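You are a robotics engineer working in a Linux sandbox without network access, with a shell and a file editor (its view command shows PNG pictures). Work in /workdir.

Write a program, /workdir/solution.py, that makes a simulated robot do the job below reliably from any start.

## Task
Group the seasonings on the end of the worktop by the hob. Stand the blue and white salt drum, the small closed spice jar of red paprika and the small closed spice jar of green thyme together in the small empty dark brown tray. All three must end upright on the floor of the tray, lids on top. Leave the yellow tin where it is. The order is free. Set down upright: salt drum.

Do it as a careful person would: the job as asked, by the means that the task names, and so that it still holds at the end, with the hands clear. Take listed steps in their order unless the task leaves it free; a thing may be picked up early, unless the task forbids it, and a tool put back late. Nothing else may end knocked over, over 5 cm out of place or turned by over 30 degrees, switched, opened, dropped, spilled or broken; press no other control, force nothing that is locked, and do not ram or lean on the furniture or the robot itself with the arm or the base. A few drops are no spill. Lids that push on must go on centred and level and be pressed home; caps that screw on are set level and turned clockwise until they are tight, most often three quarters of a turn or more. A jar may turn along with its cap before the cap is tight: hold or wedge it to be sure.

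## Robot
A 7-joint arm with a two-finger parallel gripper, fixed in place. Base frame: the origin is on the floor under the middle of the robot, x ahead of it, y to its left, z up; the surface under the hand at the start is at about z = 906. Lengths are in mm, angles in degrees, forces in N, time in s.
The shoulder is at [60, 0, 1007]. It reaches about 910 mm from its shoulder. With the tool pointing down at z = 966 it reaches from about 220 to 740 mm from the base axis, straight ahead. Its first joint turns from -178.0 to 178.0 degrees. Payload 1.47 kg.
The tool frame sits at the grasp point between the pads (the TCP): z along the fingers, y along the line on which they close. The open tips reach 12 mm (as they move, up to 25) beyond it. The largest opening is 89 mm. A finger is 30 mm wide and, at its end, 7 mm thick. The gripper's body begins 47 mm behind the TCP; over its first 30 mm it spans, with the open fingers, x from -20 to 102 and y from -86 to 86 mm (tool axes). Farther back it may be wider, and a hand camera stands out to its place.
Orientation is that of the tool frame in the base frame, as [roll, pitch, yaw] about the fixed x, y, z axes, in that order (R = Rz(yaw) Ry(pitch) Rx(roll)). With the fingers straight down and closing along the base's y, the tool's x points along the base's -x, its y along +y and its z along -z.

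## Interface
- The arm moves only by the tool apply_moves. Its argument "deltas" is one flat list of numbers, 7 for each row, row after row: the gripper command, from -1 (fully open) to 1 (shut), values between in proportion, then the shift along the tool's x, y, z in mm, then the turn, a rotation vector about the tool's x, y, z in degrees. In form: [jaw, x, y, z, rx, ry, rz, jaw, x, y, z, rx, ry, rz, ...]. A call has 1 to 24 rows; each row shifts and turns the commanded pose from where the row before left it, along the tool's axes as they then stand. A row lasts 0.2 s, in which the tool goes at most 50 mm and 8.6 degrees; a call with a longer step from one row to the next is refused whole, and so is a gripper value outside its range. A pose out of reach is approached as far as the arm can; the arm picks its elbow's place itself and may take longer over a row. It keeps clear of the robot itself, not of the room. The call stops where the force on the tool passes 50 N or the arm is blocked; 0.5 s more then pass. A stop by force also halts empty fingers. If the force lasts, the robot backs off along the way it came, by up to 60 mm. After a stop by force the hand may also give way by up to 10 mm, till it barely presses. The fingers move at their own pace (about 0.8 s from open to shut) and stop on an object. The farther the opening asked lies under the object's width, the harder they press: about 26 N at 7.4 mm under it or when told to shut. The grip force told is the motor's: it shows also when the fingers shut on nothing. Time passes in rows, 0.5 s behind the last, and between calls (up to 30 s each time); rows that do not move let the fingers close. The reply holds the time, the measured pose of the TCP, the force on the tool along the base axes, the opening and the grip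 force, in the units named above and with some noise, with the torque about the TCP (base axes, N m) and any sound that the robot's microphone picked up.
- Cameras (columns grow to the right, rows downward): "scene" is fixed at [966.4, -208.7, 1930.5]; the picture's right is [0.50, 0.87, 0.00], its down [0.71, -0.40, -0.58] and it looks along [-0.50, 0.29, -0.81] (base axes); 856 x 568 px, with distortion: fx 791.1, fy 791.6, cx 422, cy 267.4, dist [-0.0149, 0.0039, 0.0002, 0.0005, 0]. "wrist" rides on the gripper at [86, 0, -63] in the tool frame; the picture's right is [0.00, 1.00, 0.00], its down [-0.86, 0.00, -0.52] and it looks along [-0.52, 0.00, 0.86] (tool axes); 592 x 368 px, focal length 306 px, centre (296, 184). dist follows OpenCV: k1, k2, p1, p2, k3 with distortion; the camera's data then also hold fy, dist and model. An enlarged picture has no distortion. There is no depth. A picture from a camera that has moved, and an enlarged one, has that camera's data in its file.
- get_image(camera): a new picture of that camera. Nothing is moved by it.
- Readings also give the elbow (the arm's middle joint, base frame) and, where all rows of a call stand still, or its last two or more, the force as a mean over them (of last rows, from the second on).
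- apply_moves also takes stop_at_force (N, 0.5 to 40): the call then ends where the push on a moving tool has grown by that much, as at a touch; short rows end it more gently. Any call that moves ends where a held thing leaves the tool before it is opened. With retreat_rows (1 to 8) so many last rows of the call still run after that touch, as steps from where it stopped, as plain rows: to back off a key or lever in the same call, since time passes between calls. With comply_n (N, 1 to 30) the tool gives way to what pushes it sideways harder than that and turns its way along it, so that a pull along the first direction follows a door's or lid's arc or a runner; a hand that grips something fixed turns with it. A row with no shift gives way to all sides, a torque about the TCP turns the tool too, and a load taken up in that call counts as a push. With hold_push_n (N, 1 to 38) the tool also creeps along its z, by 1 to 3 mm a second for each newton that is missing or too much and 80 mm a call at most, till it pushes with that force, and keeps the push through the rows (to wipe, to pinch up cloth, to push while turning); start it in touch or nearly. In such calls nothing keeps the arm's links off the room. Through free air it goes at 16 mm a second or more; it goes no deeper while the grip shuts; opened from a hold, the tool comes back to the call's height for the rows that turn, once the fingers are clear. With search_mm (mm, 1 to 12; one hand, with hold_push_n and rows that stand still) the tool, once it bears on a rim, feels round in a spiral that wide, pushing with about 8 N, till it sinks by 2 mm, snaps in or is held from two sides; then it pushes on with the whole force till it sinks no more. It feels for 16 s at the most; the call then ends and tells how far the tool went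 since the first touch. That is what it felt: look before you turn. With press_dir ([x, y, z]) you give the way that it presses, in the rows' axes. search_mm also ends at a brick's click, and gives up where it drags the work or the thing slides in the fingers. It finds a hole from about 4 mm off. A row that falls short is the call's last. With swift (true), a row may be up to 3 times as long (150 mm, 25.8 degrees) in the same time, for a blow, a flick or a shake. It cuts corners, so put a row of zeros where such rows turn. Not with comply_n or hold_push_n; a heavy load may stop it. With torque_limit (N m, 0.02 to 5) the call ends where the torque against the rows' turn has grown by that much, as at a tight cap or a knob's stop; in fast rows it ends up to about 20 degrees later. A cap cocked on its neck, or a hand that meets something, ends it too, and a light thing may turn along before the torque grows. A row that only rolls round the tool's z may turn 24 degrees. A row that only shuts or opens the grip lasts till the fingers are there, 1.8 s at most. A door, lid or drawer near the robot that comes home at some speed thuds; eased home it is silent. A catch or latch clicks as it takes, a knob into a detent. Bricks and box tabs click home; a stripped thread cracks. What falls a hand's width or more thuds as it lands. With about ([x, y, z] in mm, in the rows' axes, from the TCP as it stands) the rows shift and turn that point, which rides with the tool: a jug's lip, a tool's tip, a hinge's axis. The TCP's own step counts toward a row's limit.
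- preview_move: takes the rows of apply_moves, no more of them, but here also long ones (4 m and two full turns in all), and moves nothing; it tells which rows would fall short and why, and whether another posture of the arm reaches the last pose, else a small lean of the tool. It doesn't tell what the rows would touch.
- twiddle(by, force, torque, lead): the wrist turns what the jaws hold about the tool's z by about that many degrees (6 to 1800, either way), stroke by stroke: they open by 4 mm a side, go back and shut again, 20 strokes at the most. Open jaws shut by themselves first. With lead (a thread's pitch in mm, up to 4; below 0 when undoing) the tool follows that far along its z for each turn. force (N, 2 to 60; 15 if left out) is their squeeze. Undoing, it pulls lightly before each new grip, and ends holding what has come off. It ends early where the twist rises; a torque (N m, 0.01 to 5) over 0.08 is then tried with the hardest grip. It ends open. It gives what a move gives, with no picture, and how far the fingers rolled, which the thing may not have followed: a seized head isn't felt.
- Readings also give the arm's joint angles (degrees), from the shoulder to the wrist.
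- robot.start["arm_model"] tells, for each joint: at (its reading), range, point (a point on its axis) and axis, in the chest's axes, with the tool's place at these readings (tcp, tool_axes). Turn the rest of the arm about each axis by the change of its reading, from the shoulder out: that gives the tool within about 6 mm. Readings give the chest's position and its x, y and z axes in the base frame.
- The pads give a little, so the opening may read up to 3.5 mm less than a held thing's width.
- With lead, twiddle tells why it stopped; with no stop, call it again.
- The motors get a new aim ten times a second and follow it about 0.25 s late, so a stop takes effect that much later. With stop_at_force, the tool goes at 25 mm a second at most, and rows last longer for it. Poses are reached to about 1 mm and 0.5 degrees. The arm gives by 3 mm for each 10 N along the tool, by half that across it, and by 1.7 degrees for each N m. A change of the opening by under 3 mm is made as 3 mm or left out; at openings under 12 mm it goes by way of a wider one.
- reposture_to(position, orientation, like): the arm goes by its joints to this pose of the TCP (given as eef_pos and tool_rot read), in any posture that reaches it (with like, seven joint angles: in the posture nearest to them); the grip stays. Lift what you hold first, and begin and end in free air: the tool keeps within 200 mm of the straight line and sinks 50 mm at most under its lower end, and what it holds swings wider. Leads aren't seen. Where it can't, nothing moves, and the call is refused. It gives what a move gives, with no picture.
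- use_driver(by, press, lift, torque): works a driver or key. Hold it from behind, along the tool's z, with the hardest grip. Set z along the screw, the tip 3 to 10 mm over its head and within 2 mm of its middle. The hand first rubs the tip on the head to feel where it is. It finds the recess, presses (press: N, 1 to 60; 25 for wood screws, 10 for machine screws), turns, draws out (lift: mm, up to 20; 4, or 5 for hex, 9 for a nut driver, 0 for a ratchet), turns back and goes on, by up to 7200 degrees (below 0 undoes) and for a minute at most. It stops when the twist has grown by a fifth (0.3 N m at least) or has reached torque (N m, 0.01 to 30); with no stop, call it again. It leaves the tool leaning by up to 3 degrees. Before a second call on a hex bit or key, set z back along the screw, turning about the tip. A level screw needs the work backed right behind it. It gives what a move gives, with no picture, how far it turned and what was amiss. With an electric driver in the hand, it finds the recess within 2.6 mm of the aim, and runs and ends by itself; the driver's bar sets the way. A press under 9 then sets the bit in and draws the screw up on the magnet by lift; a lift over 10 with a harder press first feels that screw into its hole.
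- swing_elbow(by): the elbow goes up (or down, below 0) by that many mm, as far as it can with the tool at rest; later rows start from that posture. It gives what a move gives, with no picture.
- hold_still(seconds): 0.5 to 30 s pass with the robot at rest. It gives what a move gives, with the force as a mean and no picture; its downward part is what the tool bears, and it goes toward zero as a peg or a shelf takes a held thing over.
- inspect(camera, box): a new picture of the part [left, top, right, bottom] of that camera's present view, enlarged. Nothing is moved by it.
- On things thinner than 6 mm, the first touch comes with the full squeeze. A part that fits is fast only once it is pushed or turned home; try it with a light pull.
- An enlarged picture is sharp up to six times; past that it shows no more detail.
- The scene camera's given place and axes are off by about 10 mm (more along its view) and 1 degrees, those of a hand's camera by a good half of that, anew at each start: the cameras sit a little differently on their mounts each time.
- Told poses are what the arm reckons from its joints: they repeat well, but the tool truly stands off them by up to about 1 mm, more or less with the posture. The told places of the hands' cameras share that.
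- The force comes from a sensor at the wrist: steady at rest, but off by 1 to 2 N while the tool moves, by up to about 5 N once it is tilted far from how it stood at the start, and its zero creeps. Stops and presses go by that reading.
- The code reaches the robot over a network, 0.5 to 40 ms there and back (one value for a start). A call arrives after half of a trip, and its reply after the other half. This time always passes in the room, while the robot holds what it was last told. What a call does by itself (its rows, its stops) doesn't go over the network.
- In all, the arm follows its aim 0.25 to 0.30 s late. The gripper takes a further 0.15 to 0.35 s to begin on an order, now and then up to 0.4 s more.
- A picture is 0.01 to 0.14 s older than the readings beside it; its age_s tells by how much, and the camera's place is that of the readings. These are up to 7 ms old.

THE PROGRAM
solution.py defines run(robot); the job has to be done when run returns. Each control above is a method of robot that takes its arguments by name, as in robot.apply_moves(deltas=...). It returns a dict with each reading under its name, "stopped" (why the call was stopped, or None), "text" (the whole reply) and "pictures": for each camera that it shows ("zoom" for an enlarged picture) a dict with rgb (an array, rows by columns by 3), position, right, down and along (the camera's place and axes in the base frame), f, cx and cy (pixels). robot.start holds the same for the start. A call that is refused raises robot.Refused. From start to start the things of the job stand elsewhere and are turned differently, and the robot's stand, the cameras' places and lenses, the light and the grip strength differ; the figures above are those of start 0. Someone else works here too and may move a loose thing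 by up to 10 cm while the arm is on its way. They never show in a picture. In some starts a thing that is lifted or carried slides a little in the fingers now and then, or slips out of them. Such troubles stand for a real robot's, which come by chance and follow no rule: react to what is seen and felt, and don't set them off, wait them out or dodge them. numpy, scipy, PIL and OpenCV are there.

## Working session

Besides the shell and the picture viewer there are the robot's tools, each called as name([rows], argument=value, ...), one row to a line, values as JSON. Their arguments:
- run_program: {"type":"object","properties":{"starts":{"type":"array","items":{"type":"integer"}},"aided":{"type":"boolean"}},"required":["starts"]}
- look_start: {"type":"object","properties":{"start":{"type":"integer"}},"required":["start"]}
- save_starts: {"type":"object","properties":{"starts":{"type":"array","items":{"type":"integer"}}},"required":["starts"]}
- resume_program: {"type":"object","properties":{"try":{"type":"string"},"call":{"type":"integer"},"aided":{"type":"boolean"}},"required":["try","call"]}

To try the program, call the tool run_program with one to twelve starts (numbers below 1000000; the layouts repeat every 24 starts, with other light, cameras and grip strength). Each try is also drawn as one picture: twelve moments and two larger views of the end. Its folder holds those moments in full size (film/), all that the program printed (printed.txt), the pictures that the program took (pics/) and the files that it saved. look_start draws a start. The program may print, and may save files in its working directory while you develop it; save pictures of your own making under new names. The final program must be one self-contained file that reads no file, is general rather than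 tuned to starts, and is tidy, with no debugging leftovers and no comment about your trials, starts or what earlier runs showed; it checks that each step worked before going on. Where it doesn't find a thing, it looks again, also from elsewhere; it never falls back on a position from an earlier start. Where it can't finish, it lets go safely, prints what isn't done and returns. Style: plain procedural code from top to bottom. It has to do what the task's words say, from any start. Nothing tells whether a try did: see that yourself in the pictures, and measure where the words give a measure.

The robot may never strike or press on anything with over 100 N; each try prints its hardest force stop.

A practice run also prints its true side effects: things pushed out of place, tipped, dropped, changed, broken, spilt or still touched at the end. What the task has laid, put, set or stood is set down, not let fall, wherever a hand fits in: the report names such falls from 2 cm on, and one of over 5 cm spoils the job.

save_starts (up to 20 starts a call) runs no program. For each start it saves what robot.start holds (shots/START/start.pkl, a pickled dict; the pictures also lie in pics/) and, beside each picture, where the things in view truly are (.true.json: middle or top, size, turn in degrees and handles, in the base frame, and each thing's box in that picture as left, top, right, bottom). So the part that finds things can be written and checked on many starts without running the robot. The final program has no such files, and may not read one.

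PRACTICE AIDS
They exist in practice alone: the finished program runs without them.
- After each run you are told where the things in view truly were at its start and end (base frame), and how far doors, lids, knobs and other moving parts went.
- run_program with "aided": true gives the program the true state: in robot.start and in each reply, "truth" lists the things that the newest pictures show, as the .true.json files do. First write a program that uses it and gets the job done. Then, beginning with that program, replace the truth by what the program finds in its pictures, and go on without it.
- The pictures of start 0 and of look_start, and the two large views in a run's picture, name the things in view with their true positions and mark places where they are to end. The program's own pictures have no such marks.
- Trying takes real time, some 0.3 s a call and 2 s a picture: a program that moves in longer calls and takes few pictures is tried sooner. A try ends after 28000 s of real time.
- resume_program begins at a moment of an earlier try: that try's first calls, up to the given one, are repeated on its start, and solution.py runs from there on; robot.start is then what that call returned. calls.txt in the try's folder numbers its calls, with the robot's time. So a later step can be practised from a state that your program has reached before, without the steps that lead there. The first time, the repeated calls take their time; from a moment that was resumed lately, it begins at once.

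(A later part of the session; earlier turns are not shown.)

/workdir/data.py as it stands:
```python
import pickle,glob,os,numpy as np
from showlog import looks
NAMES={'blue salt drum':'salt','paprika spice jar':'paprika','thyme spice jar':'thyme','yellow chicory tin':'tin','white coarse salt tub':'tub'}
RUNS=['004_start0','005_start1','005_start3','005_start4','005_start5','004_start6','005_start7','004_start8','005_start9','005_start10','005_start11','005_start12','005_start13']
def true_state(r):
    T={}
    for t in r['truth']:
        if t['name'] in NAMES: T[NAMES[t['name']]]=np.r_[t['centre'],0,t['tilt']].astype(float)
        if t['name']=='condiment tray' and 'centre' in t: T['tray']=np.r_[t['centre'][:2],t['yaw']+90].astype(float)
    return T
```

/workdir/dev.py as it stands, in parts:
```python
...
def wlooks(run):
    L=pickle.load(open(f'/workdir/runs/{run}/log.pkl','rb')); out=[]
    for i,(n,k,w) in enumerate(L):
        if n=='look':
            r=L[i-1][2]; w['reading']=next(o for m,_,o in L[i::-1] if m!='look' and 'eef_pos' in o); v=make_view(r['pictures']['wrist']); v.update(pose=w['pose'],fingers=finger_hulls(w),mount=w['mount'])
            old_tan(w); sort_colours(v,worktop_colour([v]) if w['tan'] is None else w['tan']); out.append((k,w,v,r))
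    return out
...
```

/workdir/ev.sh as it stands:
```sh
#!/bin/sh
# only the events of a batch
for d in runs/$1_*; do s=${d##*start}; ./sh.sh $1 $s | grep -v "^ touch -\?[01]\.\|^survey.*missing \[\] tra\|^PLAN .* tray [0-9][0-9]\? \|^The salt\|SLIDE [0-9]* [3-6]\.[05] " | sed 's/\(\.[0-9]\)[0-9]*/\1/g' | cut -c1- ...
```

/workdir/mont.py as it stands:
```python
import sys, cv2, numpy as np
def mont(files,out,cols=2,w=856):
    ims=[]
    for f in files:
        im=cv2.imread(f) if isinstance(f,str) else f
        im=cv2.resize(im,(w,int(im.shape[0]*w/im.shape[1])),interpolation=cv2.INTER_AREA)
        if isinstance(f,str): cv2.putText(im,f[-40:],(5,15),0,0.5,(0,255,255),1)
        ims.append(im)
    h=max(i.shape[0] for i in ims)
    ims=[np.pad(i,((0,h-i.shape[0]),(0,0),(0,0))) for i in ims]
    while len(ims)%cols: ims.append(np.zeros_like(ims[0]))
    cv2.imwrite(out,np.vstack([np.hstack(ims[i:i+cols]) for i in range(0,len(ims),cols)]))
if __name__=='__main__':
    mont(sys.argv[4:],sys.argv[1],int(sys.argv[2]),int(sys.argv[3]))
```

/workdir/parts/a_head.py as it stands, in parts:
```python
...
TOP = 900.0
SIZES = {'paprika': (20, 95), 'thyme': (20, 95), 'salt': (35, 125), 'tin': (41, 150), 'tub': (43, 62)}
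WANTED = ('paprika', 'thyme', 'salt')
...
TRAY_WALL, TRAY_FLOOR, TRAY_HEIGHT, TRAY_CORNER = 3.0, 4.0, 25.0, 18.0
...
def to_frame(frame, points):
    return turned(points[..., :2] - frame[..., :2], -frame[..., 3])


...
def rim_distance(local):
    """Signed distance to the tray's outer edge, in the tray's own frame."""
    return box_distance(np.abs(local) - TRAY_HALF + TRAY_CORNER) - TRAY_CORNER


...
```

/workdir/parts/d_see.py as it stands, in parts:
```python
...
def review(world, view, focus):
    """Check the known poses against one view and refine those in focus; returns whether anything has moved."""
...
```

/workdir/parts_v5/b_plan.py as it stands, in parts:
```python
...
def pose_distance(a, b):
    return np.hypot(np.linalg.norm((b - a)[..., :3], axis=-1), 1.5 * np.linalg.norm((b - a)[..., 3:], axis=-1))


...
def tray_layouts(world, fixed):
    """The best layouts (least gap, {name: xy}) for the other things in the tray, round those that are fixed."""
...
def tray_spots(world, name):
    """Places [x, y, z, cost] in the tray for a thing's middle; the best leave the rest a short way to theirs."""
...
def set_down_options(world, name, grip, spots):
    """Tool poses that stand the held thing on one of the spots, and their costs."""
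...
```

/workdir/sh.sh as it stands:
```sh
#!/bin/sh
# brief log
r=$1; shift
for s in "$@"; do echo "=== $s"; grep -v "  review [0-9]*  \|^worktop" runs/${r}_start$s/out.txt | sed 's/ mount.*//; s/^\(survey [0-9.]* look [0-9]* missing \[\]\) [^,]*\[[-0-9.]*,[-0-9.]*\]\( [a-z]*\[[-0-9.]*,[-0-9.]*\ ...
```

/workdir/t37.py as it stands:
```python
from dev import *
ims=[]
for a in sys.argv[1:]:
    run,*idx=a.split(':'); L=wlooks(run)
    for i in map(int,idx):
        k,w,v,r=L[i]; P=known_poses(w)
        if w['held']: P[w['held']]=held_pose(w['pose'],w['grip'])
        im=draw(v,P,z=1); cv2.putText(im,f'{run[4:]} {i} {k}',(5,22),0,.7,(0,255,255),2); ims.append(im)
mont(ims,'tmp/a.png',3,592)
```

run_program(starts=[133,2408,2460,2449,2410,2453,158,159,160,161,2425,2440], aided=true)

```text
start 133: the program ran to its end; ended at 199 s after 120 calls; force stops 0; side effects: none; picture: runs/017_start133/film.png
truly, at the start (base frame, mm): blue salt drum middle [620.0, 163.0, 962.0], turned -108.0 degrees; condiment tray top [424.0, 213.0, 904.0], turned -66.0 degrees; paprika spice jar middle [633.0, 60.0, 947.0], turned -52.0 degrees; thyme spice jar middle [648.0, 302.0, 947.0], turned -135.0 degrees; moka pot lid middle [279.0, 435.0, 1122.0], turned to -0.0 degrees (shut 0.0, open 100.0); moka pot top middle [295.0, 419.0, 1068.0], turned -45.0 degrees; moka pot boiler middle [279.0, 435.0, 980.0], turned -45.0 degrees; front right ring knob middle [346.0, 297.0, 922.0], turned to 0.0 degrees (shut 0.0, open 160.0); front left ring knob middle [403.0, 354.0, 922.0], turned to 0.0 degrees (shut 0.0, open 160.0); back right ring knob middle [460.0, 410.0, 922.0], turned to 0.0 degrees (shut 0.0, open 160.0); back left ring knob middle [516.0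, 467.0, 922.0], turned to 0.0 degrees (shut 0.0, open 160.0); condiment tray middle [424.0, 213.0, 912.0], turned -66.0 degrees; hob spark button middle [571.0, 521.0, 907.0], slid to -0.0 (shut 0.0, open 2.0)
truly, at the end (base frame, mm): blue salt drum middle [445.0, 224.0, 966.0], turned -139.0 degrees; condiment tray top [424.0, 213.0, 904.0], turned -66.0 degrees; paprika spice jar middle [393.0, 173.0, 951.0], turned -52.0 degrees; thyme spice jar middle [373.0, 217.0, 951.0], turned -136.0 degrees; moka pot lid middle [279.0, 435.0, 1122.0], turned to -0.0 degrees (shut 0.0, open 100.0); moka pot top middle [295.0, 419.0, 1068.0], turned -45.0 degrees; condiment tray middle [424.0, 213.0, 912.0], turned -66.0 degrees; front right ring knob middle [346.0, 297.0, 922.0], turned to 0.0 degrees (shut 0.0, open 160.0); front left ring knob middle [403.0, 354.0, 922.0], turned to 0.0 degrees (shut 0.0, open 160.0); back right ring knob middle [460.0, 410.0, 922.0], turned to 0.0 degrees (shut 0.0, open 160.0); moka pot boiler middle [279.0, 435.0, 980.0], turned -45.0 degrees; yellow chicory tin middle [749.0, 227.0, 975.0], turned -95.0 degrees; back left ring knob middle [516.0, 467.0, 922.0], turned to 0.0 degrees (shut 0.0, open 160.0)
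truly, parts that move: moka pot lid turns from 0 (shut) to 100 (open) degrees: -0 at the start, -0 to -0 on the way, -0 at the end; front right ring knob turns from 0 (shut) to 160 (open) degrees: 0 at the start, 0 to 0 on the way, 0 at the end; front left ring knob turns from 0 (shut) to 160 (open) degrees: 0 at the start, 0 to 0 on the way, 0 at the end; back right ring knob turns from 0 (shut) to 160 (open) degrees: 0 at the start, 0 to 0 on the way, 0 at the end; back left ring knob turns from 0 (shut) to 160 (open) degrees: 0 at the start, 0 to 0 on the way, 0 at the end; hob spark button slides from 0 (shut) to 2 (open) mm: -0 at the start, -0 to -0 on the way, -0 at the end; candle drawer slides from 0 (shut) to 384 (open) mm: 0 at the start, 0 to 0 on the way, 0 at the end

start 2408: the program ran to its end; ended at 265 s after 145 calls; force stops 0; side effects: none; picture: runs/017_start2408/film.png
truly, at the start (base frame, mm): blue salt drum middle [645.0, 120.0, 962.0], turned 63.0 degrees; condiment tray top [423.0, 183.0, 904.0], turned -45.0 degrees; paprika spice jar middle [474.0, 86.0, 947.0], turned 135.0 degrees; thyme spice jar middle [522.0, 338.0, 947.0], turned -135.0 degrees; moka pot lid middle [279.0, 435.0, 1122.0], turned to -0.0 degrees (shut 0.0, open 100.0); moka pot top middle [295.0, 419.0, 1068.0], turned -45.0 degrees; moka pot boiler middle [279.0, 435.0, 980.0], turned -45.0 degrees; front right ring knob middle [346.0, 297.0, 922.0], turned to 0.0 degrees (shut 0.0, open 160.0); front left ring knob middle [403.0, 354.0, 922.0], turned to 0.0 degrees (shut 0.0, open 160.0); back right ring knob middle [460.0, 410.0, 922.0], turned to 0.0 degrees (shut 0.0, open 160.0); back left ring knob middle [516.0, 467.0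, 922.0], turned to 0.0 degrees (shut 0.0, open 160.0); condiment tray middle [423.0, 183.0, 912.0], turned -45.0 degrees; hob spark button middle [571.0, 521.0, 907.0], slid to -0.0 (shut 0.0, open 2.0)
truly, at the end (base frame, mm): blue salt drum middle [445.0, 198.0, 966.0], turned 78.0 degrees; paprika spice jar middle [408.0, 134.0, 951.0], turned 136.0 degrees; thyme spice jar middle [382.0, 176.0, 951.0], turned -145.0 degrees; moka pot lid middle [279.0, 435.0, 1122.0], turned to -0.0 degrees (shut 0.0, open 100.0); moka pot top middle [295.0, 419.0, 1068.0], turned -45.0 degrees; condiment tray middle [423.0, 183.0, 912.0], turned -45.0 degrees; front right ring knob middle [346.0, 297.0, 922.0], turned to 0.0 degrees (shut 0.0, open 160.0); front left ring knob middle [403.0, 354.0, 922.0], turned to 0.0 degrees (shut 0.0, open 160.0); yellow chicory tin middle [699.0, 232.0, 975.0], turned -95.0 degrees; back right ring knob middle [460.0, 410.0, 922.0], turned to 0.0 degrees (shut 0.0, open 160.0); moka pot boiler middle [279.0, 435.0, 980.0], turned -45.0 degrees; back left ring knob middle [516.0, 467.0, 922.0], turned to 0.0 degrees (shut 0.0, open 160.0)
truly, parts that move: moka pot lid turns from 0 (shut) to 100 (open) degrees: -0 at the start, -0 to -0 on the way, -0 at the end; front right ring knob turns from 0 (shut) to 160 (open) degrees: 0 at the start, 0 to 0 on the way, 0 at the end; front left ring knob turns from 0 (shut) to 160 (open) degrees: 0 at the start, 0 to 0 on the way, 0 at the end; back right ring knob turns from 0 (shut) to 160 (open) degrees: 0 at the start, 0 to 0 on the way, 0 at the end; back left ring knob turns from 0 (shut) to 160 (open) degrees: 0 at the start, 0 to 0 on the way, 0 at the end; hob spark button slides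 from 0 (shut) to 2 (open) mm: -0 at the start, -0 to -0 on the way, -0 at the end

start 2460: the program ran to its end; ended at 216 s after 120 calls; force stops 0; side effects: none; picture: runs/017_start2460/film.png
truly, at the start (base frame, mm): blue salt drum middle [608.0, 119.0, 962.0], turned -157.0 degrees; condiment tray top [412.0, 182.0, 904.0], turned -120.0 degrees; paprika spice jar middle [512.0, 96.0, 947.0], turned -135.0 degrees; thyme spice jar middle [546.0, 419.0, 947.0], turned -43.0 degrees; moka pot lid middle [279.0, 435.0, 1122.0], turned to -0.0 degrees (shut 0.0, open 100.0); moka pot top middle [295.0, 419.0, 1068.0], turned -45.0 degrees; moka pot boiler middle [279.0, 435.0, 980.0], turned -45.0 degrees; front right ring knob middle [346.0, 297.0, 922.0], turned to 0.0 degrees (shut 0.0, open 160.0); front left ring knob middle [403.0, 354.0, 922.0], turned to 0.0 degrees (shut 0.0, open 160.0); back right ring knob middle [460.0, 410.0, 922.0], turned to 0.0 degrees (shut 0.0, open 160.0); condiment tray middle [412.0, 182.0, 912.0], turned -120.0 degrees
truly, at the end (base frame, mm): blue salt drum middle [432.0, 170.0, 966.0], turned -152.0 degrees; condiment tray top [412.0, 182.0, 904.0], turned -120.0 degrees; paprika spice jar middle [364.0, 182.0, 951.0], turned -137.0 degrees; thyme spice jar middle [387.0, 223.0, 951.0], turned -100.0 degrees; moka pot lid middle [279.0, 435.0, 1122.0], turned to -0.0 degrees (shut 0.0, open 100.0); moka pot top middle [295.0, 419.0, 1068.0], turned -45.0 degrees; condiment tray middle [412.0, 182.0, 912.0], turned -120.0 degrees; front right ring knob middle [346.0, 297.0, 922.0], turned to 0.0 degrees (shut 0.0, open 160.0); front left ring knob middle [403.0, 354.0, 922.0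], turned to 0.0 degrees (shut 0.0, open 160.0); back right ring knob middle [460.0, 410.0, 922.0], turned to 0.0 degrees (shut 0.0, open 160.0); yellow chicory tin middle [696.0, 280.0, 975.0], turned -95.0 degrees; moka pot boiler middle [279.0, 435.0, 980.0], turned -45.0 degrees; back left ring knob middle [516.0, 467.0, 922.0], turned to 0.0 degrees (shut 0.0, open 160.0)
truly, parts that move: moka pot lid turns from 0 (shut) to 100 (open) degrees: -0 at the start, -0 to -0 on the way, -0 at the end; front right ring knob turns from 0 (shut) to 160 (open) degrees: 0 at the start, 0 to 0 on the way, 0 at the end; front left ring knob turns from 0 (shut) to 160 (open) degrees: 0 at the start, 0 to 0 on the way, 0 at the end; back right ring knob turns from 0 (shut) to 160 (open) degrees: 0 at the start, 0 to 0 on the way, 0 at the end; back left ring knob turns from 0 (shut) to 160 (open) degrees: 0 at the start, 0 to 0 on the way, 0 at the end; hob spark button slides from 0 (shut) to 2 (open) mm: -0 at the start, -0 to -0 on the way, -0 at the end

start 2449: the program ran to its end; ended at 220 s after 118 calls; force stops 0; side effects: none; picture: runs/017_start2449/film.png
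truly, at the start (base frame, mm): blue salt drum middle [327.0, 426.0, 962.0], turned -40.0 degrees; condiment tray top [126.0, 391.0, 904.0], turned 131.0 degrees; paprika spice jar middle [261.0, 309.0, 947.0], turned 90.0 degrees; thyme spice jar middle [207.0, 602.0, 947.0], turned -179.0 degrees; condiment tray middle [126.0, 391.0, 912.0], turned 131.0 degrees; yellow chicory tin middle [330.0, 590.0, 975.0], turned -50.0 degrees; front right ring knob middle [-15.0, 355.0, 922.0], turned to 0.0 degrees (shut 0.0, open 160.0); back right ring knob middle [-15.0, 515.0, 922.0], turned to 0.0 degrees (shut 0.0, open 160.0); moka pot lid middle [-160.0, 405.0, 1122.0], turned to -0.0 degrees (shut 0.0, open 100.0); moka pot top middle [-138.0, 405.0, 1068.0], turned 0.0 degrees; back left ring knob middle [-15.0, 595.0, 922.0], turned to 0.0 degrees (shut 0.0, open 160.0); hob spark button middle [-15.0, 672.0, 907.0], slid to -0.0 (shut 0.0, open 2.0)
truly, at the end (base frame, mm): blue salt drum middle [144.0, 405.0, 966.0], turned -40.0 degrees; paprika spice jar middle [109.0, 345.0, 951.0], turned 91.0 degrees; thyme spice jar middle [79.0, 382.0, 951.0], turned 170.0 degrees; yellow chicory tin middle [330.0, 590.0, 975.0], turned -50.0 degrees; condiment tray middle [126.0, 391.0, 912.0], turned 131.0 degrees
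truly, parts that move: front right ring knob turns from 0 (shut) to 160 (open) degrees: 0 at the start, 0 to 0 on the way, 0 at the end; back right ring knob turns from 0 (shut) to 160 (open) degrees: 0 at the start, 0 to 0 on the way, 0 at the end; moka pot lid turns from 0 (shut) to 100 (open) degrees: -0 at the start, -0 to -0 on the way, -0 at the end; back left ring knob turns from 0 (shut) to 160 (open) degrees: 0 at the start, 0 to 0 on the way, 0 at the end; hob spark button slides from 0 (shut) to 2 (open) mm: -0 at the start, -0 to -0 on the way, -0 at the end; front left ring knob turns from 0 (shut) to 160 (open) degrees: 0 at the start, 0 to 0 on the way, 0 at the end

start 2410: the program ran to its end; ended at 199 s after 116 calls; force stops 0; side effects: none; picture: runs/017_start2410/film.png
truly, at the start (base frame, mm): blue salt drum middle [652.0, 146.0, 962.0], turned -140.0 degrees; condiment tray top [446.0, 169.0, 904.0], turned 28.0 degrees; paprika spice jar middle [550.0, 84.0, 947.0], turned -135.0 degrees; thyme spice jar middle [557.0, 373.0, 947.0], turned -135.0 degrees; condiment tray middle [446.0, 169.0, 912.0], turned 28.0 degrees; front left ring knob middle [368.0, 318.0, 922.0], turned to 0.0 degrees (shut 0.0, open 160.0); candle drawer middle [538.0, 178.0, 779.0], slid to 0.0 (shut 0.0, open 384.0); back right ring knob middle [424.0, 375.0, 922.0], turned to 0.0 degrees (shut 0.0, open 160.0)
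truly, at the end (base frame, mm): blue salt drum middle [458.0, 151.0, 966.0], turned -140.0 degrees; paprika spice jar middle [405.0, 206.0, 951.0], turned -103.0 degrees; thyme spice jar middle [450.0, 221.0, 951.0], turned 130.0 degrees; yellow chicory tin middle [734.0, 267.0, 975.0], turned -95.0 degrees; condiment tray middle [446.0, 169.0, 912.0], turned 28.0 degrees; knotted bread bag middle [951.0, 152.0, 900.0], turned -45.0 degrees
truly, parts that move: front left ring knob turns from 0 (shut) to 160 (open) degrees: 0 at the start, 0 to 0 on the way, 0 at the end; candle drawer slides from 0 (shut) to 384 (open) mm: 0 at the start, 0 to 0 on the way, 0 at the end; back right ring knob turns from 0 (shut) to 160 (open) degrees: 0 at the start, 0 to 0 on the way, 0 at the end; front right ring knob turns from 0 (shut) to 160 (open) degrees: 0 at the start, 0 to 0 on the way, 0 at the end; back left ring knob turns from 0 (shut) to 160 (open) degrees: 0 at the start, 0 to 0 on the way, 0 at the end; hob spark button slides from 0 (shut) to 2 (open) mm: -0 at the start, -0 to -0 on the way, -0 at the end

start 2453: the program ran to its end; ended at 229 s after 121 calls; force stops 0; side effects: none; picture: runs/017_start2453/film.png
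truly, at the start (base frame, mm): blue salt drum middle [581.0, 157.0, 962.0], turned -155.0 degrees; condiment tray top [455.0, 93.0, 904.0], turned 48.0 degrees; paprika spice jar middle [544.0, -7.0, 947.0], turned -135.0 degrees; thyme spice jar middle [603.0, 451.0, 947.0], turned 45.0 degrees; condiment tray middle [455.0, 93.0, 912.0], turned 48.0 degrees; front right ring knob middle [311.0, 262.0, 922.0], turned to 0.0 degrees (shut 0.0, open 160.0)
truly, at the end (base frame, mm): blue salt drum middle [471.0, 78.0, 966.0], turned -156.0 degrees; paprika spice jar middle [406.0, 105.0, 951.0], turned -135.0 degrees; thyme spice jar middle [437.0, 140.0, 951.0], turned 51.0 degrees; yellow chicory tin middle [728.0, 177.0, 975.0], turned -95.0 degrees; condiment tray middle [455.0, 93.0, 912.0], turned 48.0 degrees; knotted bread bag middle [951.0, 152.0, 900.0], turned -45.0 degrees
truly, parts that move: front right ring knob turns from 0 (shut) to 160 (open) degrees: 0 at the start, 0 to 0 on the way, 0 at the end; front left ring knob turns from 0 (shut) to 160 (open) degrees: 0 at the start, 0 to 0 on the way, 0 at the end; moka pot lid turns from 0 (shut) to 100 (open) degrees: -0 at the start, -0 to -0 on the way, -0 at the end; back right ring knob turns from 0 (shut) to 160 (open) degrees: 0 at the start, 0 to 0 on the way, 0 at the end; back left ring knob turns from 0 (shut) to 160 (open) degrees: 0 at the start, 0 to 0 on the way, 0 at the end; candle drawer slides from 0 (shut) to 384 (open) mm: 0 at the start, 0 to 0 on the way, 0 at the end; hob spark button slides from 0 (shut) to 2 (open) mm: -0 at the start, -0 to -0 on the way, -0 at the end

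start 158: the program ran to its end; ended at 278 s after 150 calls; force stops 0; side effects: none; picture: runs/017_start158/film.png
truly, at the start (base frame, mm): blue salt drum middle [771.0, 152.0, 962.0], turned 80.0 degrees; condiment tray top [556.0, 197.0, 904.0], turned 63.0 degrees; paprika spice jar middle [651.0, 114.0, 947.0], turned -135.0 degrees; thyme spice jar middle [658.0, 404.0, 947.0], turned -135.0 degrees
truly, at the end (base frame, mm): blue salt drum middle [577.0, 185.0, 966.0], turned 79.0 degrees; condiment tray top [556.0, 197.0, 904.0], turned 63.0 degrees; paprika spice jar middle [506.0, 194.0, 951.0], turned -140.0 degrees; thyme spice jar middle [528.0, 236.0, 951.0], turned -135.0 degrees; moka pot lid middle [315.0, 400.0, 1122.0], turned to -0.0 degrees (shut 0.0, open 100.0); moka pot top middle [330.0, 384.0, 1068.0], turned -45.0 degrees; condiment tray middle [556.0, 197.0, 912.0], turned 63.0 degrees; front right ring knob middle [382.0, 262.0, 922.0], turned to 0.0 degrees (shut 0.0, open 160.0); front left ring knob middle [438.0, 318.0, 922.0], turned to 0.0 degrees (shut 0.0, open 160.0); back right ring knob middle [495.0, 375.0, 922.0], turned to 0.0 degrees (shut 0.0, open 160.0); moka pot boiler middle [315.0, 400.0, 980.0], turned -45.0 degrees; back left ring knob middle [551.0, 431.0, 922.0], turned to 0.0 degrees (shut 0.0, open 160.0); yellow chicory tin middle [835.0, 298.0, 975.0], turned -95.0 degrees
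truly, parts that move: front right ring knob turns from 0 (shut) to 160 (open) degrees: 0 at the start, 0 to 0 on the way, 0 at the end; moka pot lid turns from 0 (shut) to 100 (open) degrees: -0 at the start, -0 to -0 on the way, -0 at the end; front left ring knob turns from 0 (shut) to 160 (open) degrees: 0 at the start, 0 to 0 on the way, 0 at the end; back right ring knob turns from 0 (shut) to 160 (open) degrees: 0 at the start, 0 to 0 on the way, 0 at the end; back left ring knob turns from 0 (shut) to 160 (open) degrees: 0 at the start, 0 to 0 on the way, 0 at the end; hob spark button slides from 0 (shut) to 2 (open) mm: -0 at the start, -0 to -0 on the way, -0 at the end; candle drawer slides from 0 (shut) to 384 (open) mm: 0 at the start, 0 to 0 on the way, 0 at the end

start 159: the program ran to its end; ended at 197 s after 113 calls; force stops 0; side effects: none; picture: runs/017_start159/film.png
truly, at the start (base frame, mm): blue salt drum middle [699.0, 285.0, 962.0], turned -130.0 degrees; condiment tray top [479.0, 59.0, 904.0], turned 27.0 degrees; paprika spice jar middle [596.0, -50.0, 947.0], turned 9.0 degrees; thyme spice jar middle [554.0, 236.0, 947.0], turned 133.0 degrees; condiment tray middle [479.0, 59.0, 912.0], turned 27.0 degrees; front right ring knob middle [346.0, 226.0, 922.0], turned to 0.0 degrees (shut 0.0, open 160.0); moka pot lid middle [279.0, 364.0, 1122.0], turned to -0.0 degrees (shut 0.0, open 100.0); front left ring knob middle [403.0, 283.0, 922.0], turned to 0.0 degrees (shut 0.0, open 160.0)
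truly, at the end (base frame, mm): blue salt drum middle [472.0, 79.0, 966.0], turned -96.0 degrees; paprika spice jar middle [478.0, 11.0, 951.0], turned 8.0 degrees; thyme spice jar middle [521.0, 31.0, 951.0], turned 133.0 degrees; condiment tray middle [479.0, 59.0, 912.0], turned 27.0 degrees; yellow chicory tin middle [757.0, 148.0, 975.0], turned -95.0 degrees; front right ring knob middle [346.0, 226.0, 922.0], turned to 0.0 degrees (shut 0.0, open 160.0); front left ring knob middle [403.0, 283.0, 922.0], turned to 0.0 degrees (shut 0.0, open 160.0); back right ring knob middle [460.0, 340.0, 922.0], turned to 0.0 degrees (shut 0.0, open 160.0); moka pot lid middle [279.0, 364.0, 1122.0], turned to -0.0 degrees (shut 0.0, open 100.0)
truly, parts that move: front right ring knob turns from 0 (shut) to 160 (open) degrees: 0 at the start, 0 to 0 on the way, 0 at the end; moka pot lid turns from 0 (shut) to 100 (open) degrees: -0 at the start, -0 to -0 on the way, -0 at the end; front left ring knob turns from 0 (shut) to 160 (open) degrees: 0 at the start, 0 to 0 on the way, 0 at the end; back right ring knob turns from 0 (shut) to 160 (open) degrees: 0 at the start, 0 to 0 on the way, 0 at the end; back left ring knob turns from 0 (shut) to 160 (open) degrees: 0 at the start, 0 to 0 on the way, 0 at the end; hob spark button slides from 0 (shut) to 2 (open) mm: -0 at the start, -0 to -0 on the way, -0 at the end; candle drawer slides from 0 (shut) to 384 (open) mm: 0 at the start, 0 to 0 on the way, 0 at the end

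start 160: the program ran to its end; ended at 212 s after 128 calls; force stops 0; side effects: none; picture: runs/017_start160/film.png
truly, at the start (base frame, mm): blue salt drum middle [589.0, 309.0, 962.0], turned -92.0 degrees; condiment tray top [421.0, 190.0, 904.0], turned -84.0 degrees; paprika spice jar middle [607.0, 141.0, 947.0], turned -135.0 degrees; thyme spice jar middle [614.0, 431.0, 947.0], turned -135.0 degrees; condiment tray middle [421.0, 190.0, 912.0], turned -84.0 degrees; front right ring knob middle [311.0, 262.0, 922.0], turned to 0.0 degrees (shut 0.0, open 160.0); moka pot lid middle [244.0, 400.0, 1122.0], turned to -0.0 degrees (shut 0.0, open 100.0); moka pot top middle [260.0, 384.0, 1068.0], turned -45.0 degrees; front left ring knob middle [368.0, 318.0, 922.0], turned to 0.0 degrees (shut 0.0, open 160.0)
truly, at the end (base frame, mm): blue salt drum middle [445.0, 191.0, 966.0], turned -92.0 degrees; paprika spice jar middle [381.0, 161.0, 951.0], turned -136.0 degrees; thyme spice jar middle [377.0, 209.0, 951.0], turned -95.0 degrees; yellow chicory tin middle [791.0, 325.0, 975.0], turned -95.0 degrees; condiment tray middle [421.0, 190.0, 912.0], turned -84.0 degrees; knotted bread bag middle [951.0, 152.0, 900.0], turned -45.0 degrees
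truly, parts that move: front right ring knob turns from 0 (shut) to 160 (open) degrees: 0 at the start, 0 to 0 on the way, 0 at the end; moka pot lid turns from 0 (shut) to 100 (open) degrees: -0 at the start, -0 to -0 on the way, -0 at the end; front left ring knob turns from 0 (shut) to 160 (open) degrees: 0 at the start, 0 to 0 on the way, 0 at the end; back right ring knob turns from 0 (shut) to 160 (open) degrees: 0 at the start, 0 to 0 on the way, 0 at the end; back left ring knob turns from 0 (shut) to 160 (open) degrees: 0 at the start, 0 to 0 on the way, 0 at the end; hob spark button slides from 0 (shut) to 2 (open) mm: -0 at the start, -0 to -0 on the way, -0 at the end; candle drawer slides from 0 (shut) to 384 (open) mm: 0 at the start, 0 to 0 on the way, 0 at the end

start 161: the program ran to its end; ended at 198 s after 115 calls; force stops 0; side effects: none; picture: runs/017_start161/film.png
truly, at the start (base frame, mm): blue salt drum middle [623.0, 118.0, 962.0], turned 155.0 degrees; condiment tray top [368.0, 156.0, 904.0], turned 51.0 degrees; paprika spice jar middle [493.0, 19.0, 947.0], turned -57.0 degrees; thyme spice jar middle [539.0, 296.0, 947.0], turned -135.0 degrees; moka pot lid middle [244.0, 400.0, 1122.0], turned to -0.0 degrees (shut 0.0, open 100.0); moka pot top middle [260.0, 384.0, 1068.0], turned -45.0 degrees; front right ring knob middle [311.0, 262.0, 922.0], turned to 0.0 degrees (shut 0.0, open 160.0); front left ring knob middle [368.0, 318.0, 922.0], turned to 0.0 degrees (shut 0.0, open 160.0); moka pot boiler middle [244.0, 400.0, 980.0], turned -45.0 degrees; condiment tray middle [368.0, 156.0, 912.0], turned 51.0 degrees; back right ring knob middle [424.0, 375.0, 922.0], turned to 0.0 degrees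 (shut 0.0, open 160.0); back left ring knob middle [481.0, 431.0, 922.0], turned to 0.0 degrees (shut 0.0, open 160.0); hob spark button middle [535.0, 486.0, 907.0], slid to -0.0 (shut 0.0, open 2.0); yellow chicory tin middle [716.0, 190.0, 975.0], turned -95.0 degrees
truly, at the end (base frame, mm): blue salt drum middle [384.0, 138.0, 966.0], turned 135.0 degrees; paprika spice jar middle [318.0, 166.0, 951.0], turned -57.0 degrees; thyme spice jar middle [350.0, 201.0, 951.0], turned -135.0 degrees; yellow chicory tin middle [716.0, 190.0, 975.0], turned -95.0 degrees; condiment tray middle [368.0, 156.0, 912.0], turned 51.0 degrees; knotted bread bag middle [951.0, 152.0, 900.0], turned -45.0 degrees
truly, parts that move: moka pot lid turns from 0 (shut) to 100 (open) degrees: -0 at the start, -0 to -0 on the way, -0 at the end; front right ring knob turns from 0 (shut) to 160 (open) degrees: 0 at the start, 0 to 0 on the way, 0 at the end; front left ring knob turns from 0 (shut) to 160 (open) degrees: 0 at the start, 0 to 0 on the way, 0 at the end; back right ring knob turns from 0 (shut) to 160 (open) degrees: 0 at the start, 0 to 0 on the way, 0 at the end; back left ring knob turns from 0 (shut) to 160 (open) degrees: 0 at the start, 0 to 0 on the way, 0 at the end; hob spark button slides from 0 (shut) to 2 (open) mm: -0 at the start, -0 to -0 on the way, -0 at the end; candle drawer slides from 0 (shut) to 384 (open) mm: 0 at the start, 0 to 0 on the way, 0 at the end

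start 2425: the program ran to its end; ended at 264 s after 140 calls; force stops 0; side effects: none; picture: runs/017_start2425/film.png
truly, at the start (base frame, mm): blue salt drum middle [327.0, 426.0, 962.0], turned -40.0 degrees; condiment tray top [126.0, 391.0, 904.0], turned 131.0 degrees; paprika spice jar middle [261.0, 309.0, 947.0], turned 90.0 degrees; thyme spice jar middle [207.0, 602.0, 947.0], turned -179.0 degrees; condiment tray middle [126.0, 391.0, 912.0], turned 131.0 degrees
truly, at the end (base frame, mm): blue salt drum middle [143.0, 404.0, 966.0], turned -40.0 degrees; paprika spice jar middle [110.0, 345.0, 951.0], turned 91.0 degrees; thyme spice jar middle [79.0, 380.0, 951.0], turned 162.0 degrees; yellow chicory tin middle [330.0, 590.0, 975.0], turned -50.0 degrees; condiment tray middle [126.0, 391.0, 912.0], turned 131.0 degrees
truly, parts that move: front left ring knob turns from 0 (shut) to 160 (open) degrees: 0 at the start, 0 to 0 on the way, 0 at the end; front right ring knob turns from 0 (shut) to 160 (open) degrees: 0 at the start, 0 to 0 on the way, 0 at the end; back right ring knob turns from 0 (shut) to 160 (open) degrees: 0 at the start, 0 to 0 on the way, 0 at the end; moka pot lid turns from 0 (shut) to 100 (open) degrees: -0 at the start, -0 to -0 on the way, -0 at the end; back left ring knob turns from 0 (shut) to 160 (open) degrees: 0 at the start, 0 to 0 on the way, 0 at the end; hob spark button slides from 0 (shut) to 2 (open) mm: -0 at the start, -0 to -0 on the way, -0 at the end; candle drawer slides from 0 (shut) to 384 (open) mm: 0 at the start, 0 to 0 on the way, 0 at the end

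start 2440: the program ran to its end; ended at 261 s after 159 calls; force stops 0; side effects: none; picture: runs/017_start2440/film.png
truly, at the start (base frame, mm): blue salt drum middle [589.0, 309.0, 962.0], turned -92.0 degrees; condiment tray top [421.0, 190.0, 904.0], turned -84.0 degrees; paprika spice jar middle [607.0, 141.0, 947.0], turned -135.0 degrees; thyme spice jar middle [614.0, 431.0, 947.0], turned -135.0 degrees; moka pot lid middle [244.0, 400.0, 1122.0], turned to -0.0 degrees (shut 0.0, open 100.0); moka pot top middle [260.0, 384.0, 1068.0], turned -45.0 degrees; front right ring knob middle [311.0, 262.0, 922.0], turned to 0.0 degrees (shut 0.0, open 160.0); condiment tray middle [421.0, 190.0, 912.0], turned -84.0 degrees; front left ring knob middle [368.0, 318.0, 922.0], turned to 0.0 degrees (shut 0.0, open 160.0); moka pot boiler middle [244.0, 400.0, 980.0], turned -45.0 degrees; back right ring knob middle [424.0, 375.0, 922.0], turned to 0.0 degrees (shut 0.0, open 160.0); back left ring knob middle [481.0, 431.0, 922.0], turned to 0.0 degrees (shut 0.0, open 160.0)
truly, at the end (base frame, mm): blue salt drum middle [441.0, 197.0, 966.0], turned -100.0 degrees; paprika spice jar middle [379.0, 164.0, 951.0], turned -130.0 degrees; thyme spice jar middle [374.0, 210.0, 951.0], turned -95.0 degrees; yellow chicory tin middle [791.0, 325.0, 975.0], turned -95.0 degrees; condiment tray middle [421.0, 190.0, 912.0], turned -84.0 degrees; knotted bread bag middle [951.0, 152.0, 900.0], turned -45.0 degrees
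truly, parts that move: moka pot lid turns from 0 (shut) to 100 (open) degrees: -0 at the start, -0 to -0 on the way, -0 at the end; front right ring knob turns from 0 (shut) to 160 (open) degrees: 0 at the start, 0 to 0 on the way, 0 at the end; front left ring knob turns from 0 (shut) to 160 (open) degrees: 0 at the start, 0 to 0 on the way, 0 at the end; back right ring knob turns from 0 (shut) to 160 (open) degrees: 0 at the start, 0 to 0 on the way, 0 at the end; back left ring knob turns from 0 (shut) to 160 (open) degrees: 0 at the start, 0 to 0 on the way, 0 at the end; candle drawer slides from 0 (shut) to 384 (open) mm: 0 at the start, 0 to 0 on the way, 0 at the end; hob spark button slides from 0 (shut) to 2 (open) mm: -0 at the start, -0 to -0 on the way, -0 at the end
```

```bash
cd /workdir && cat > judge.py <<'EOF'
from dev import *
import glob
for p in sorted(glob.glob(f'runs/{sys.argv[1]}_*')):
    try: L=pickle.load(open(p+'/log.pkl','rb'))
    except Exception as e: print(p,'no log'); continue
    T={}; first={}
    for n,k,o in L:
        if n!='look' and o.get('truth'):
            t=true_state(o); T.update(t)
            for a,b in t.items(): first.setdefault(a,b)
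    tray=np.r_[T['tray'][:2],TOP,T['tray'][2],0]
    print(p[9:].ljust(10),' '.join(f"{n[:3]} gap {-rim_distance(to_frame(tray,T[n]))-TRAY_WALL-SIZES[n][0]:4.1f} z {T[n][2]-TOP-4-SIZES[n][1]/2:4.1f} tilt {T[n][4]:.0f}" for n in WANTED),'| moved',{n:round(float(np.linalg.norm((T[n]-first[n])[:2]))) for n in ('tin','tub','tray') if n in T})
EOF
python judge.py 017; ./ev.sh 017
```

```text
start133   pap gap  7.4 z -0.5 tilt 0 thy gap  7.0 z -0.5 tilt 0 sal gap 13.3 z -0.5 tilt 0 | moved {'tin': 0, 'tub': 0, 'tray': 0}
start158   pap gap  6.6 z -0.5 tilt 0 thy gap  9.3 z -0.5 tilt 0 sal gap 12.8 z -0.5 tilt 0 | moved {'tin': 0, 'tub': 0, 'tray': 0}
start159   pap gap  9.3 z -0.5 tilt 0 thy gap  7.3 z -0.5 tilt 0 sal gap 14.2 z -0.5 tilt 0 | moved {'tin': 0, 'tub': 0, 'tray': 0}
start160   pap gap  7.3 z -0.5 tilt 0 thy gap  8.5 z -0.5 tilt 0 sal gap 13.0 z -0.5 tilt 0 | moved {'tin': 0, 'tub': 0, 'tray': 0}
start161   pap gap  6.8 z -0.5 tilt 0 thy gap  8.4 z -0.5 tilt 0 sal gap 13.1 z -0.5 tilt 0 | moved {'tin': 0, 'tub': 0, 'tray': 0}
start2408  pap gap  6.7 z -0.5 tilt 0 thy gap  8.0 z -0.5 tilt 0 sal gap 10.8 z -0.5 tilt 0 | moved {'tin': 0, 'tub': 0, 'tray': 0}
start2410  pap gap  0.1 z -0.5 tilt 0 thy gap  4.1 z -0.5 tilt 0 sal gap 14.9 z -0.5 tilt 0 | moved {'tin': 0, 'tub': 0, 'tray': 0}
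start2425  pap gap  7.8 z -0.5 tilt 0 thy gap  9.3 z -0.5 tilt 0 sal gap 15.6 z -0.5 tilt 0 | moved {'tin': 0, 'tub': 0, 'tray': 0}
start2440  pap gap  7.5 z -0.5 tilt 0 thy gap  7.2 z -0.5 tilt 0 sal gap 12.1 z -0.5 tilt 0 | moved {'tin': 0, 'tub': 0, 'tray': 0}
start2449  pap gap  8.4 z -0.5 tilt 0 thy gap  8.0 z -0.5 tilt 0 sal gap 14.2 z -0.5 tilt 0 | moved {'tin': 0, 'tub': 0, 'tray': 0}
start2453  pap gap  7.6 z -0.5 tilt 0 thy gap  7.2 z -0.5 tilt 0 sal gap 15.1 z -0.5 tilt 0 | moved {'tin': 0, 'tub': 0, 'tray': 0}
start2460  pap gap  8.0 z -0.5 tilt 0 thy gap  9.0 z -0.5 tilt 0 sal gap 13.7 z -0.5 tilt 0 | moved {'tin': 0, 'tub': 0, 'tray': 0}
=== 133
END 199.4 165
=== 158
 SLIDE 8 32.0 35.6 pap[-0.3,-0.0,0.0]
Letting go and looking again: the paprika has slipped in the fingers.
 touch 6.7 [-0.6, 0.1, -4.1] 68.4
END 278.3 201
=== 159
END 197.4 155
=== 160
 touch 3.9 [-0.1, 0.5, -5.1] 67.5
END 211.7 177
=== 161
 touch 3.7 [0.2, 0.0, -5.5] 68.0
END 198.5 158
=== 2408
 SLIDE 8 31.0 35.6 pap[-0.3,-0.9,0.2]
Letting go and looking again: the paprika has slipped in the fingers.
 touch 2.4 [0.1, -0.2, -5.3] 69.1
END 265.4 197
=== 2410
 review 34 MOVED sal[1.1,-0.7,2.5] tin[2.3,-0.7] tub[3.2,-1.2] pap[2.4,0.1] thy[1.0,-0.4] tra[2.8,-0.4,-0.4] 0.1
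 touch 2.5 [-0.6, 0.0, -4.7] 69.6
END 199.3 158
=== 2425
 SLIDE 18 16.0 40.1 thy[-1.1,-0.0,-0.5]
Letting go and looking again: the thyme has slipped in the fingers.
 SLIDE 39 10.0 67.3 sal[0.7,2.5,2.2]
 touch 2.3 [-0.1, 0.2, -4.5] 67.3
END 264.4 191
=== 2440
 touch 2.9 [0.3, 0.1, 0.6] 39.6
 SLIDE 38 43.1 69.6 sal[-13.5,-4.7,-0.3]
Letting go and looking again: the salt has slipped in the fingers.
END 261.0 218
=== 2449
 touch 2.4 [-0.3, 0.3, -4.3] 69.1
END 220.4 164
=== 2453
survey 28.2 look 4 missing [] sal[-0.5,-0.8] tin[-0.5,-1.4] tub[-0.5,-2.1] pap[-0.3,-0.8] thy[-8.9,42.5,76.0,0.0] tra[-1.3,-0.0,-0.0]
 touch 2.2 [-0.1, -0.2, -4.6] 68.4
END 229.1 165
=== 2460
 touch 3.4 [0.2, -0.3, 0.5] 39.6
 review 29 MOVED sal[0.4,-1.6] tin[-1.3,-0.3] tub[-1.8,-0.7] pap[-0.9,-1.1] thy[-1.0,0.1] tra[0.1,-1.2,-0.4] 0.1
 touch 3.1 [0.0, -0.3, -4.9] 68.4
END 216.0 165
```

```bash
cd /workdir && cat runs/017_start2410/out.txt | cut -c1-200; cat > t53.py <<'EOF'
from dev import *
run,name=sys.argv[1:3]; prev=None
for i,(k,w,v,r) in enumerate(wlooks(run)):
    T=true_state(r)
    if name in T and (prev is None or np.abs(T[name]-prev).max()>0.6):
        print(i,k,w['held'],T[name].round(1),w['pose'].round(),w['width']); prev=T[name]
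EOF
python t53.py 017_start2410 paprika; python t53.py 017_start2410 thyme; python t37.py 017_start2453:1:2:3:4:5:6
```

```text
worktop 2 [ 525. -101.  900.   44.    0.] 16.1
worktop 4 [534. -99. 900.  45.   0.] 12.1
worktop 4 [534. -99. 900.  45.   0.] 12.1
survey 28.8 look 4 missing [] sal[1.9,-1.2] tin[2.3,-0.7] tub[3.2,-1.2] pap[2.0,-0.7] thy[2.9,-0.0] tra[2.9,0.9,-0.6] mount [  1.1 -11.9  -9.7  -0.   -0.2   0.6]
PLAN 28.8 paprika tray 8 [ 0.  0. 18.  0.] [552.  83. 965. 160.   0.] [408. 198. 969. 160.   0.] 1.0
  review 5  pap[2.1,-0.7] 0.2
  review 6  pap[2.2,-0.8] 0.2
  review 15  pap[2.2,-1.0,0.3] tra[3.0,0.8,-0.3] 0.1
  touch 0.2 [-0.3, -0.4, 0.7] 39.6
  review 16  pap[2.4,-0.7] 0.2
PLAN 82.9 thyme tray 17 [-2.  0.  7. 12.] [560. 373. 955. 135.  12.] [454. 211. 959. 180.  12.] 3.5
  review 17  thy[2.7,0.1] 0.1
  review 18  thy[2.5,0.4] 0.1
  review 24  pap[2.3,-0.4] thy[1.0,-1.0,-0.1] tra[3.6,1.2,-0.4] 0.1
  touch 0.4 [-0.3, 0.4, 0.7] 39.9
  review 25  thy[0.5,-0.4] 0.2
PLAN 128.1 salt tray 5 [ 0.  0. 22.  0.] [654. 145. 985. 100.   0.] [459. 150. 989. 100.   0.] 0.2
  review 26  sal[1.8,-1.2] 0.1
  review 27  sal[1.8,-1.3] 0.1
  review 34 MOVED sal[1.1,-0.7,2.5] tin[2.3,-0.7] tub[3.2,-1.2] pap[2.4,0.1] thy[1.0,-0.4] tra[2.8,-0.4,-0.4] 0.1
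  review 35  sal[1.4,-0.9,2.8] pap[2.2,0.1] thy[1.1,-0.4] tra[2.8,-0.4,-0.4] 0.1
  touch 2.5 [-0.6, 0.0, -4.7] 69.6
  review 36  sal[1.0,-1.4] 0.1
survey 199.3 look 40 missing [] tin[2.2,-0.8] tub[2.9,-1.4] sal[1.5,-0.7] pap[2.4,0.2] thy[1.4,-0.3] tra[1.9,0.8,-1.3] mount [  1.1 -11.9  -9.7  -0.   -0.2   0.6]
The salt drum, the paprika jar and the thyme jar stand in the tray.
END 199.3 158
0 find_room None [550.  84. 947.   0.   0.] [ 388.  -11. 1141. -180.   -0.] 88.8
8 carry paprika [550.  84. 989.   0.   0.] [ 552.   83. 1006.  160.    0.] 39.6
9 carry paprika [514. 113. 989.   0.   0.] [ 516.  112. 1006.  160.    0.] 39.6
10 carry paprika [496. 128. 989.   0.   0.] [ 498.  127. 1006.  160.    0.] 39.6
11 carry paprika [478. 142. 989.   0.   0.] [ 479.  141. 1006.  160.   -0.] 39.6
12 carry paprika [460. 156. 989.   0.   0.] [ 462.  155. 1006.  160.    0.] 39.6
13 carry paprika [442. 171. 989.   0.   0.] [ 444.  170. 1006.  160.    0.] 39.6
14 carry paprika [424. 185. 989.   0.   0.] [ 426.  184. 1007.  160.   -0.] 39.6
15 carry paprika [405. 198. 989.   0.   0.] [ 407.  197. 1006.  160.    0.] 39.6
16 transfer None [405. 199. 951.   0.   0.] [ 407.  198. 1054.  160.   -0.] 53.7
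25 transfer None [405. 206. 951.   0.   0.] [ 437.  208. 1042.   40.   12.] 54.0
0 find_room None [557. 373. 947.   0.   0.] [ 388.  -11. 1141. -180.   -0.] 88.8
20 carry thyme [558. 375. 989.   0.   0.] [559. 374. 996. 135.  12.] 39.9
21 carry thyme [505. 293. 989.   0.   0.] [507. 292. 996. 158.  12.] 39.9
22 carry thyme [479. 253. 989.   0.   0.] [480. 252. 996. 169.  12.] 39.9
23 carry thyme [466. 232. 989.   0.   0.] [467. 232. 996. 174.  12.] 39.9
24 carry thyme [454. 212. 990.   0.   0.] [455. 211. 997. 180.  12.] 39.9
25 transfer None [450. 221. 951.   0.   0.] [ 437.  208. 1042.   40.   12.] 54.0
```

View /workdir/tmp/a.png

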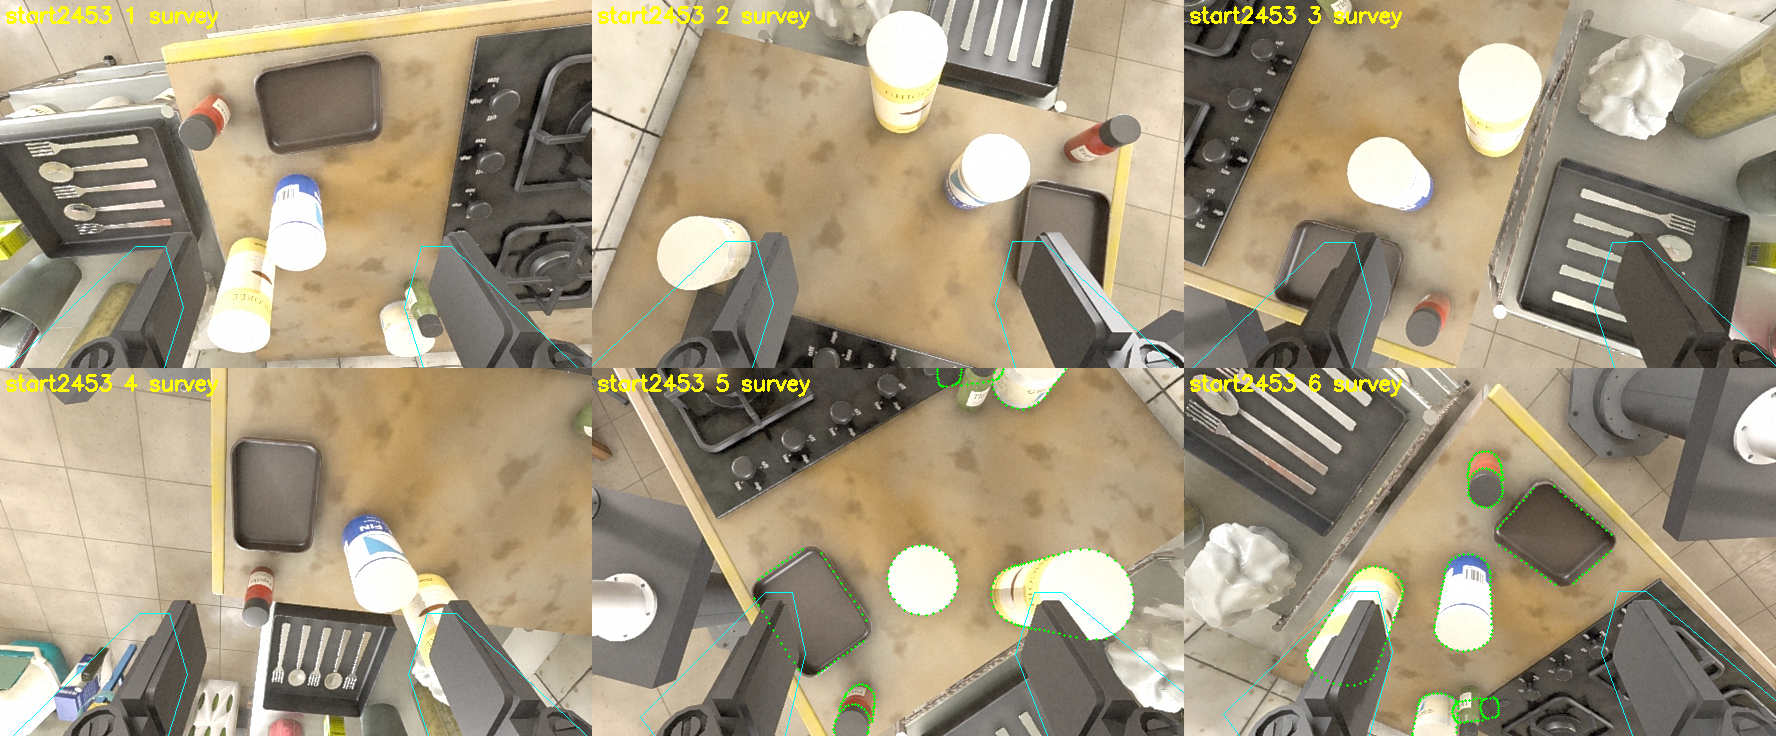

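```bash
cd /workdir && grep survey runs/017_start2453/out.txt | cut -c1-220; cat > t54.py <<'EOF'
from dev import *
import copy
L=wlooks('017_start2410'); k,w,v,r=L[24]
near=w['pose'].copy(); near[2]-=38
for step in range(2):
    sp=tray_spots(w,'thyme'); print('spots',sp.round(1).tolist(),{n:to_frame(w['tray'],p).round(1).tolist() for n,p in w['things'].items() if n in WANTED}, to_frame(w['tray'],sp).round(1).tolist())
    poses,costs=set_down_options(w,'thyme',w['grip'],sp)
    for p,c in zip(poses,costs):
        if np.isfinite(c): print('   ',p.round(),round(c,1),round(c+0.04*pose_distance(p,near),1))
    review(w,v,['tray','paprika'])
EOF
python t54.py
```

```text
survey 28.2 look 4 missing [] sal[-0.5,-0.8] tin[-0.5,-1.4] tub[-0.5,-2.1] pap[-0.3,-0.8] thy[-8.9,42.5,76.0,0.0] tra[-1.3,-0.0,-0.0] mount [-6.8  6.6 -7.9  0.3 -0.7  0.1]
survey 58.9 look 6 missing [] tin[-0.5,-1.4] tub[-0.1,-1.6] sal[-0.5,-0.8] pap[-0.6,-0.7] thy[0.1,-0.2] tra[-1.4,0.2,-0.0] mount [-6.8  6.3 -8.1  0.3 -0.7  0.2]
survey 229.1 look 42 missing [] tin[-0.7,-1.2] tub[0.1,-1.4] sal[-0.6,-0.9] pap[-1.2,-0.4] thy[-0.8,-0.3] tra[-1.5,-0.6,1.4] mount [-6.8  6.3 -8.1  0.3 -0.7  0.2]
spots [[454.3, 210.9, 951.5, 0.0]] {'salt': [-117.2, -169.9], 'paprika': [44.6, 23.5], 'thyme': [46.3, -44.6]} [[34.0, -23.8]]
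    [454. 211. 959.   0.  12.] 12.6 23.4
    [454. 211. 959.  10.  12.] 13.0 23.2
    [454. 211. 959.  20.  12.] 13.0 22.6
    [454. 211. 959.  30.  12.] 12.6 21.6
    [454. 211. 959.  40.  12.] 35.4 43.8
    [454. 211. 959. 170.  12.] 24.3 24.9
    [454. 211. 959. 180.  12.] 12.6 12.6
    [454. 211. 959. -10.  12.] 35.6 47.0
spots [[450.4, 220.0, 951.5, 0.0]] {'salt': [-117.1, -169.3], 'paprika': [44.8, 24.3], 'thyme': [46.3, -43.8]} [[43.8, -23.9]]
    [451. 220. 959.  10.  12.] 13.7 23.9
    [451. 220. 959.  20.  12.] 13.6 23.2
    [451. 220. 959.  30.  12.] 14.0 23.0
    [450. 220. 959.  40.  12.] 13.1 21.5
    [450. 220. 959.  50.  12.] 30.8 38.6
    [450. 220. 959. 180.  12.] 29.1 29.5
```

```bash
cd /workdir && cat > t55.py <<'EOF'
from dev import *
import dev
L=wlooks('017_start2410'); k,w,v,r=L[24]
_m=minimize
def mz(f,x0):
    r=_m(f,x0); print('  ',x0,r.x.round(1),round(r.fun,2),r.success); return r
dev.minimize=mz
for step in range(2):
    print([(round(g,1)) for g,l in tray_layouts(w,['paprika'])])
    review(w,v,['tray','paprika'])
EOF
python t55.py
```

```text
   [-42.  24.  26.   0.] [-47.7  27.7  -3.1 -12.5] -0.26 False
   [-42. -24.  26.   0.] [-49.9 -29.9   5.  -16.1] 1.0 False
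   [ 42.  24. -26.   0.] [  1.3  28.4 -36.1 -16.1] 0.79 False
   [ 42. -24. -26.   0.] [ 34.  -23.8 -26.2   6.1] -2.36 False
[np.float64(8.2)]
   [-42.  24.  26.   0.] [-47.6  27.6  -2.5 -12.4] -0.32 False
   [-42. -24.  26.   0.] [-49.4 -29.4   5.1 -14.6] 0.88 False
   [ 42.  24. -26.   0.] [  2.2  30.  -34.3 -14.3] 0.77 False
   [ 42. -24. -26.   0.] [ 43.8 -23.9 -23.    2.5] -2.49 False
[np.float64(8.1)]
```

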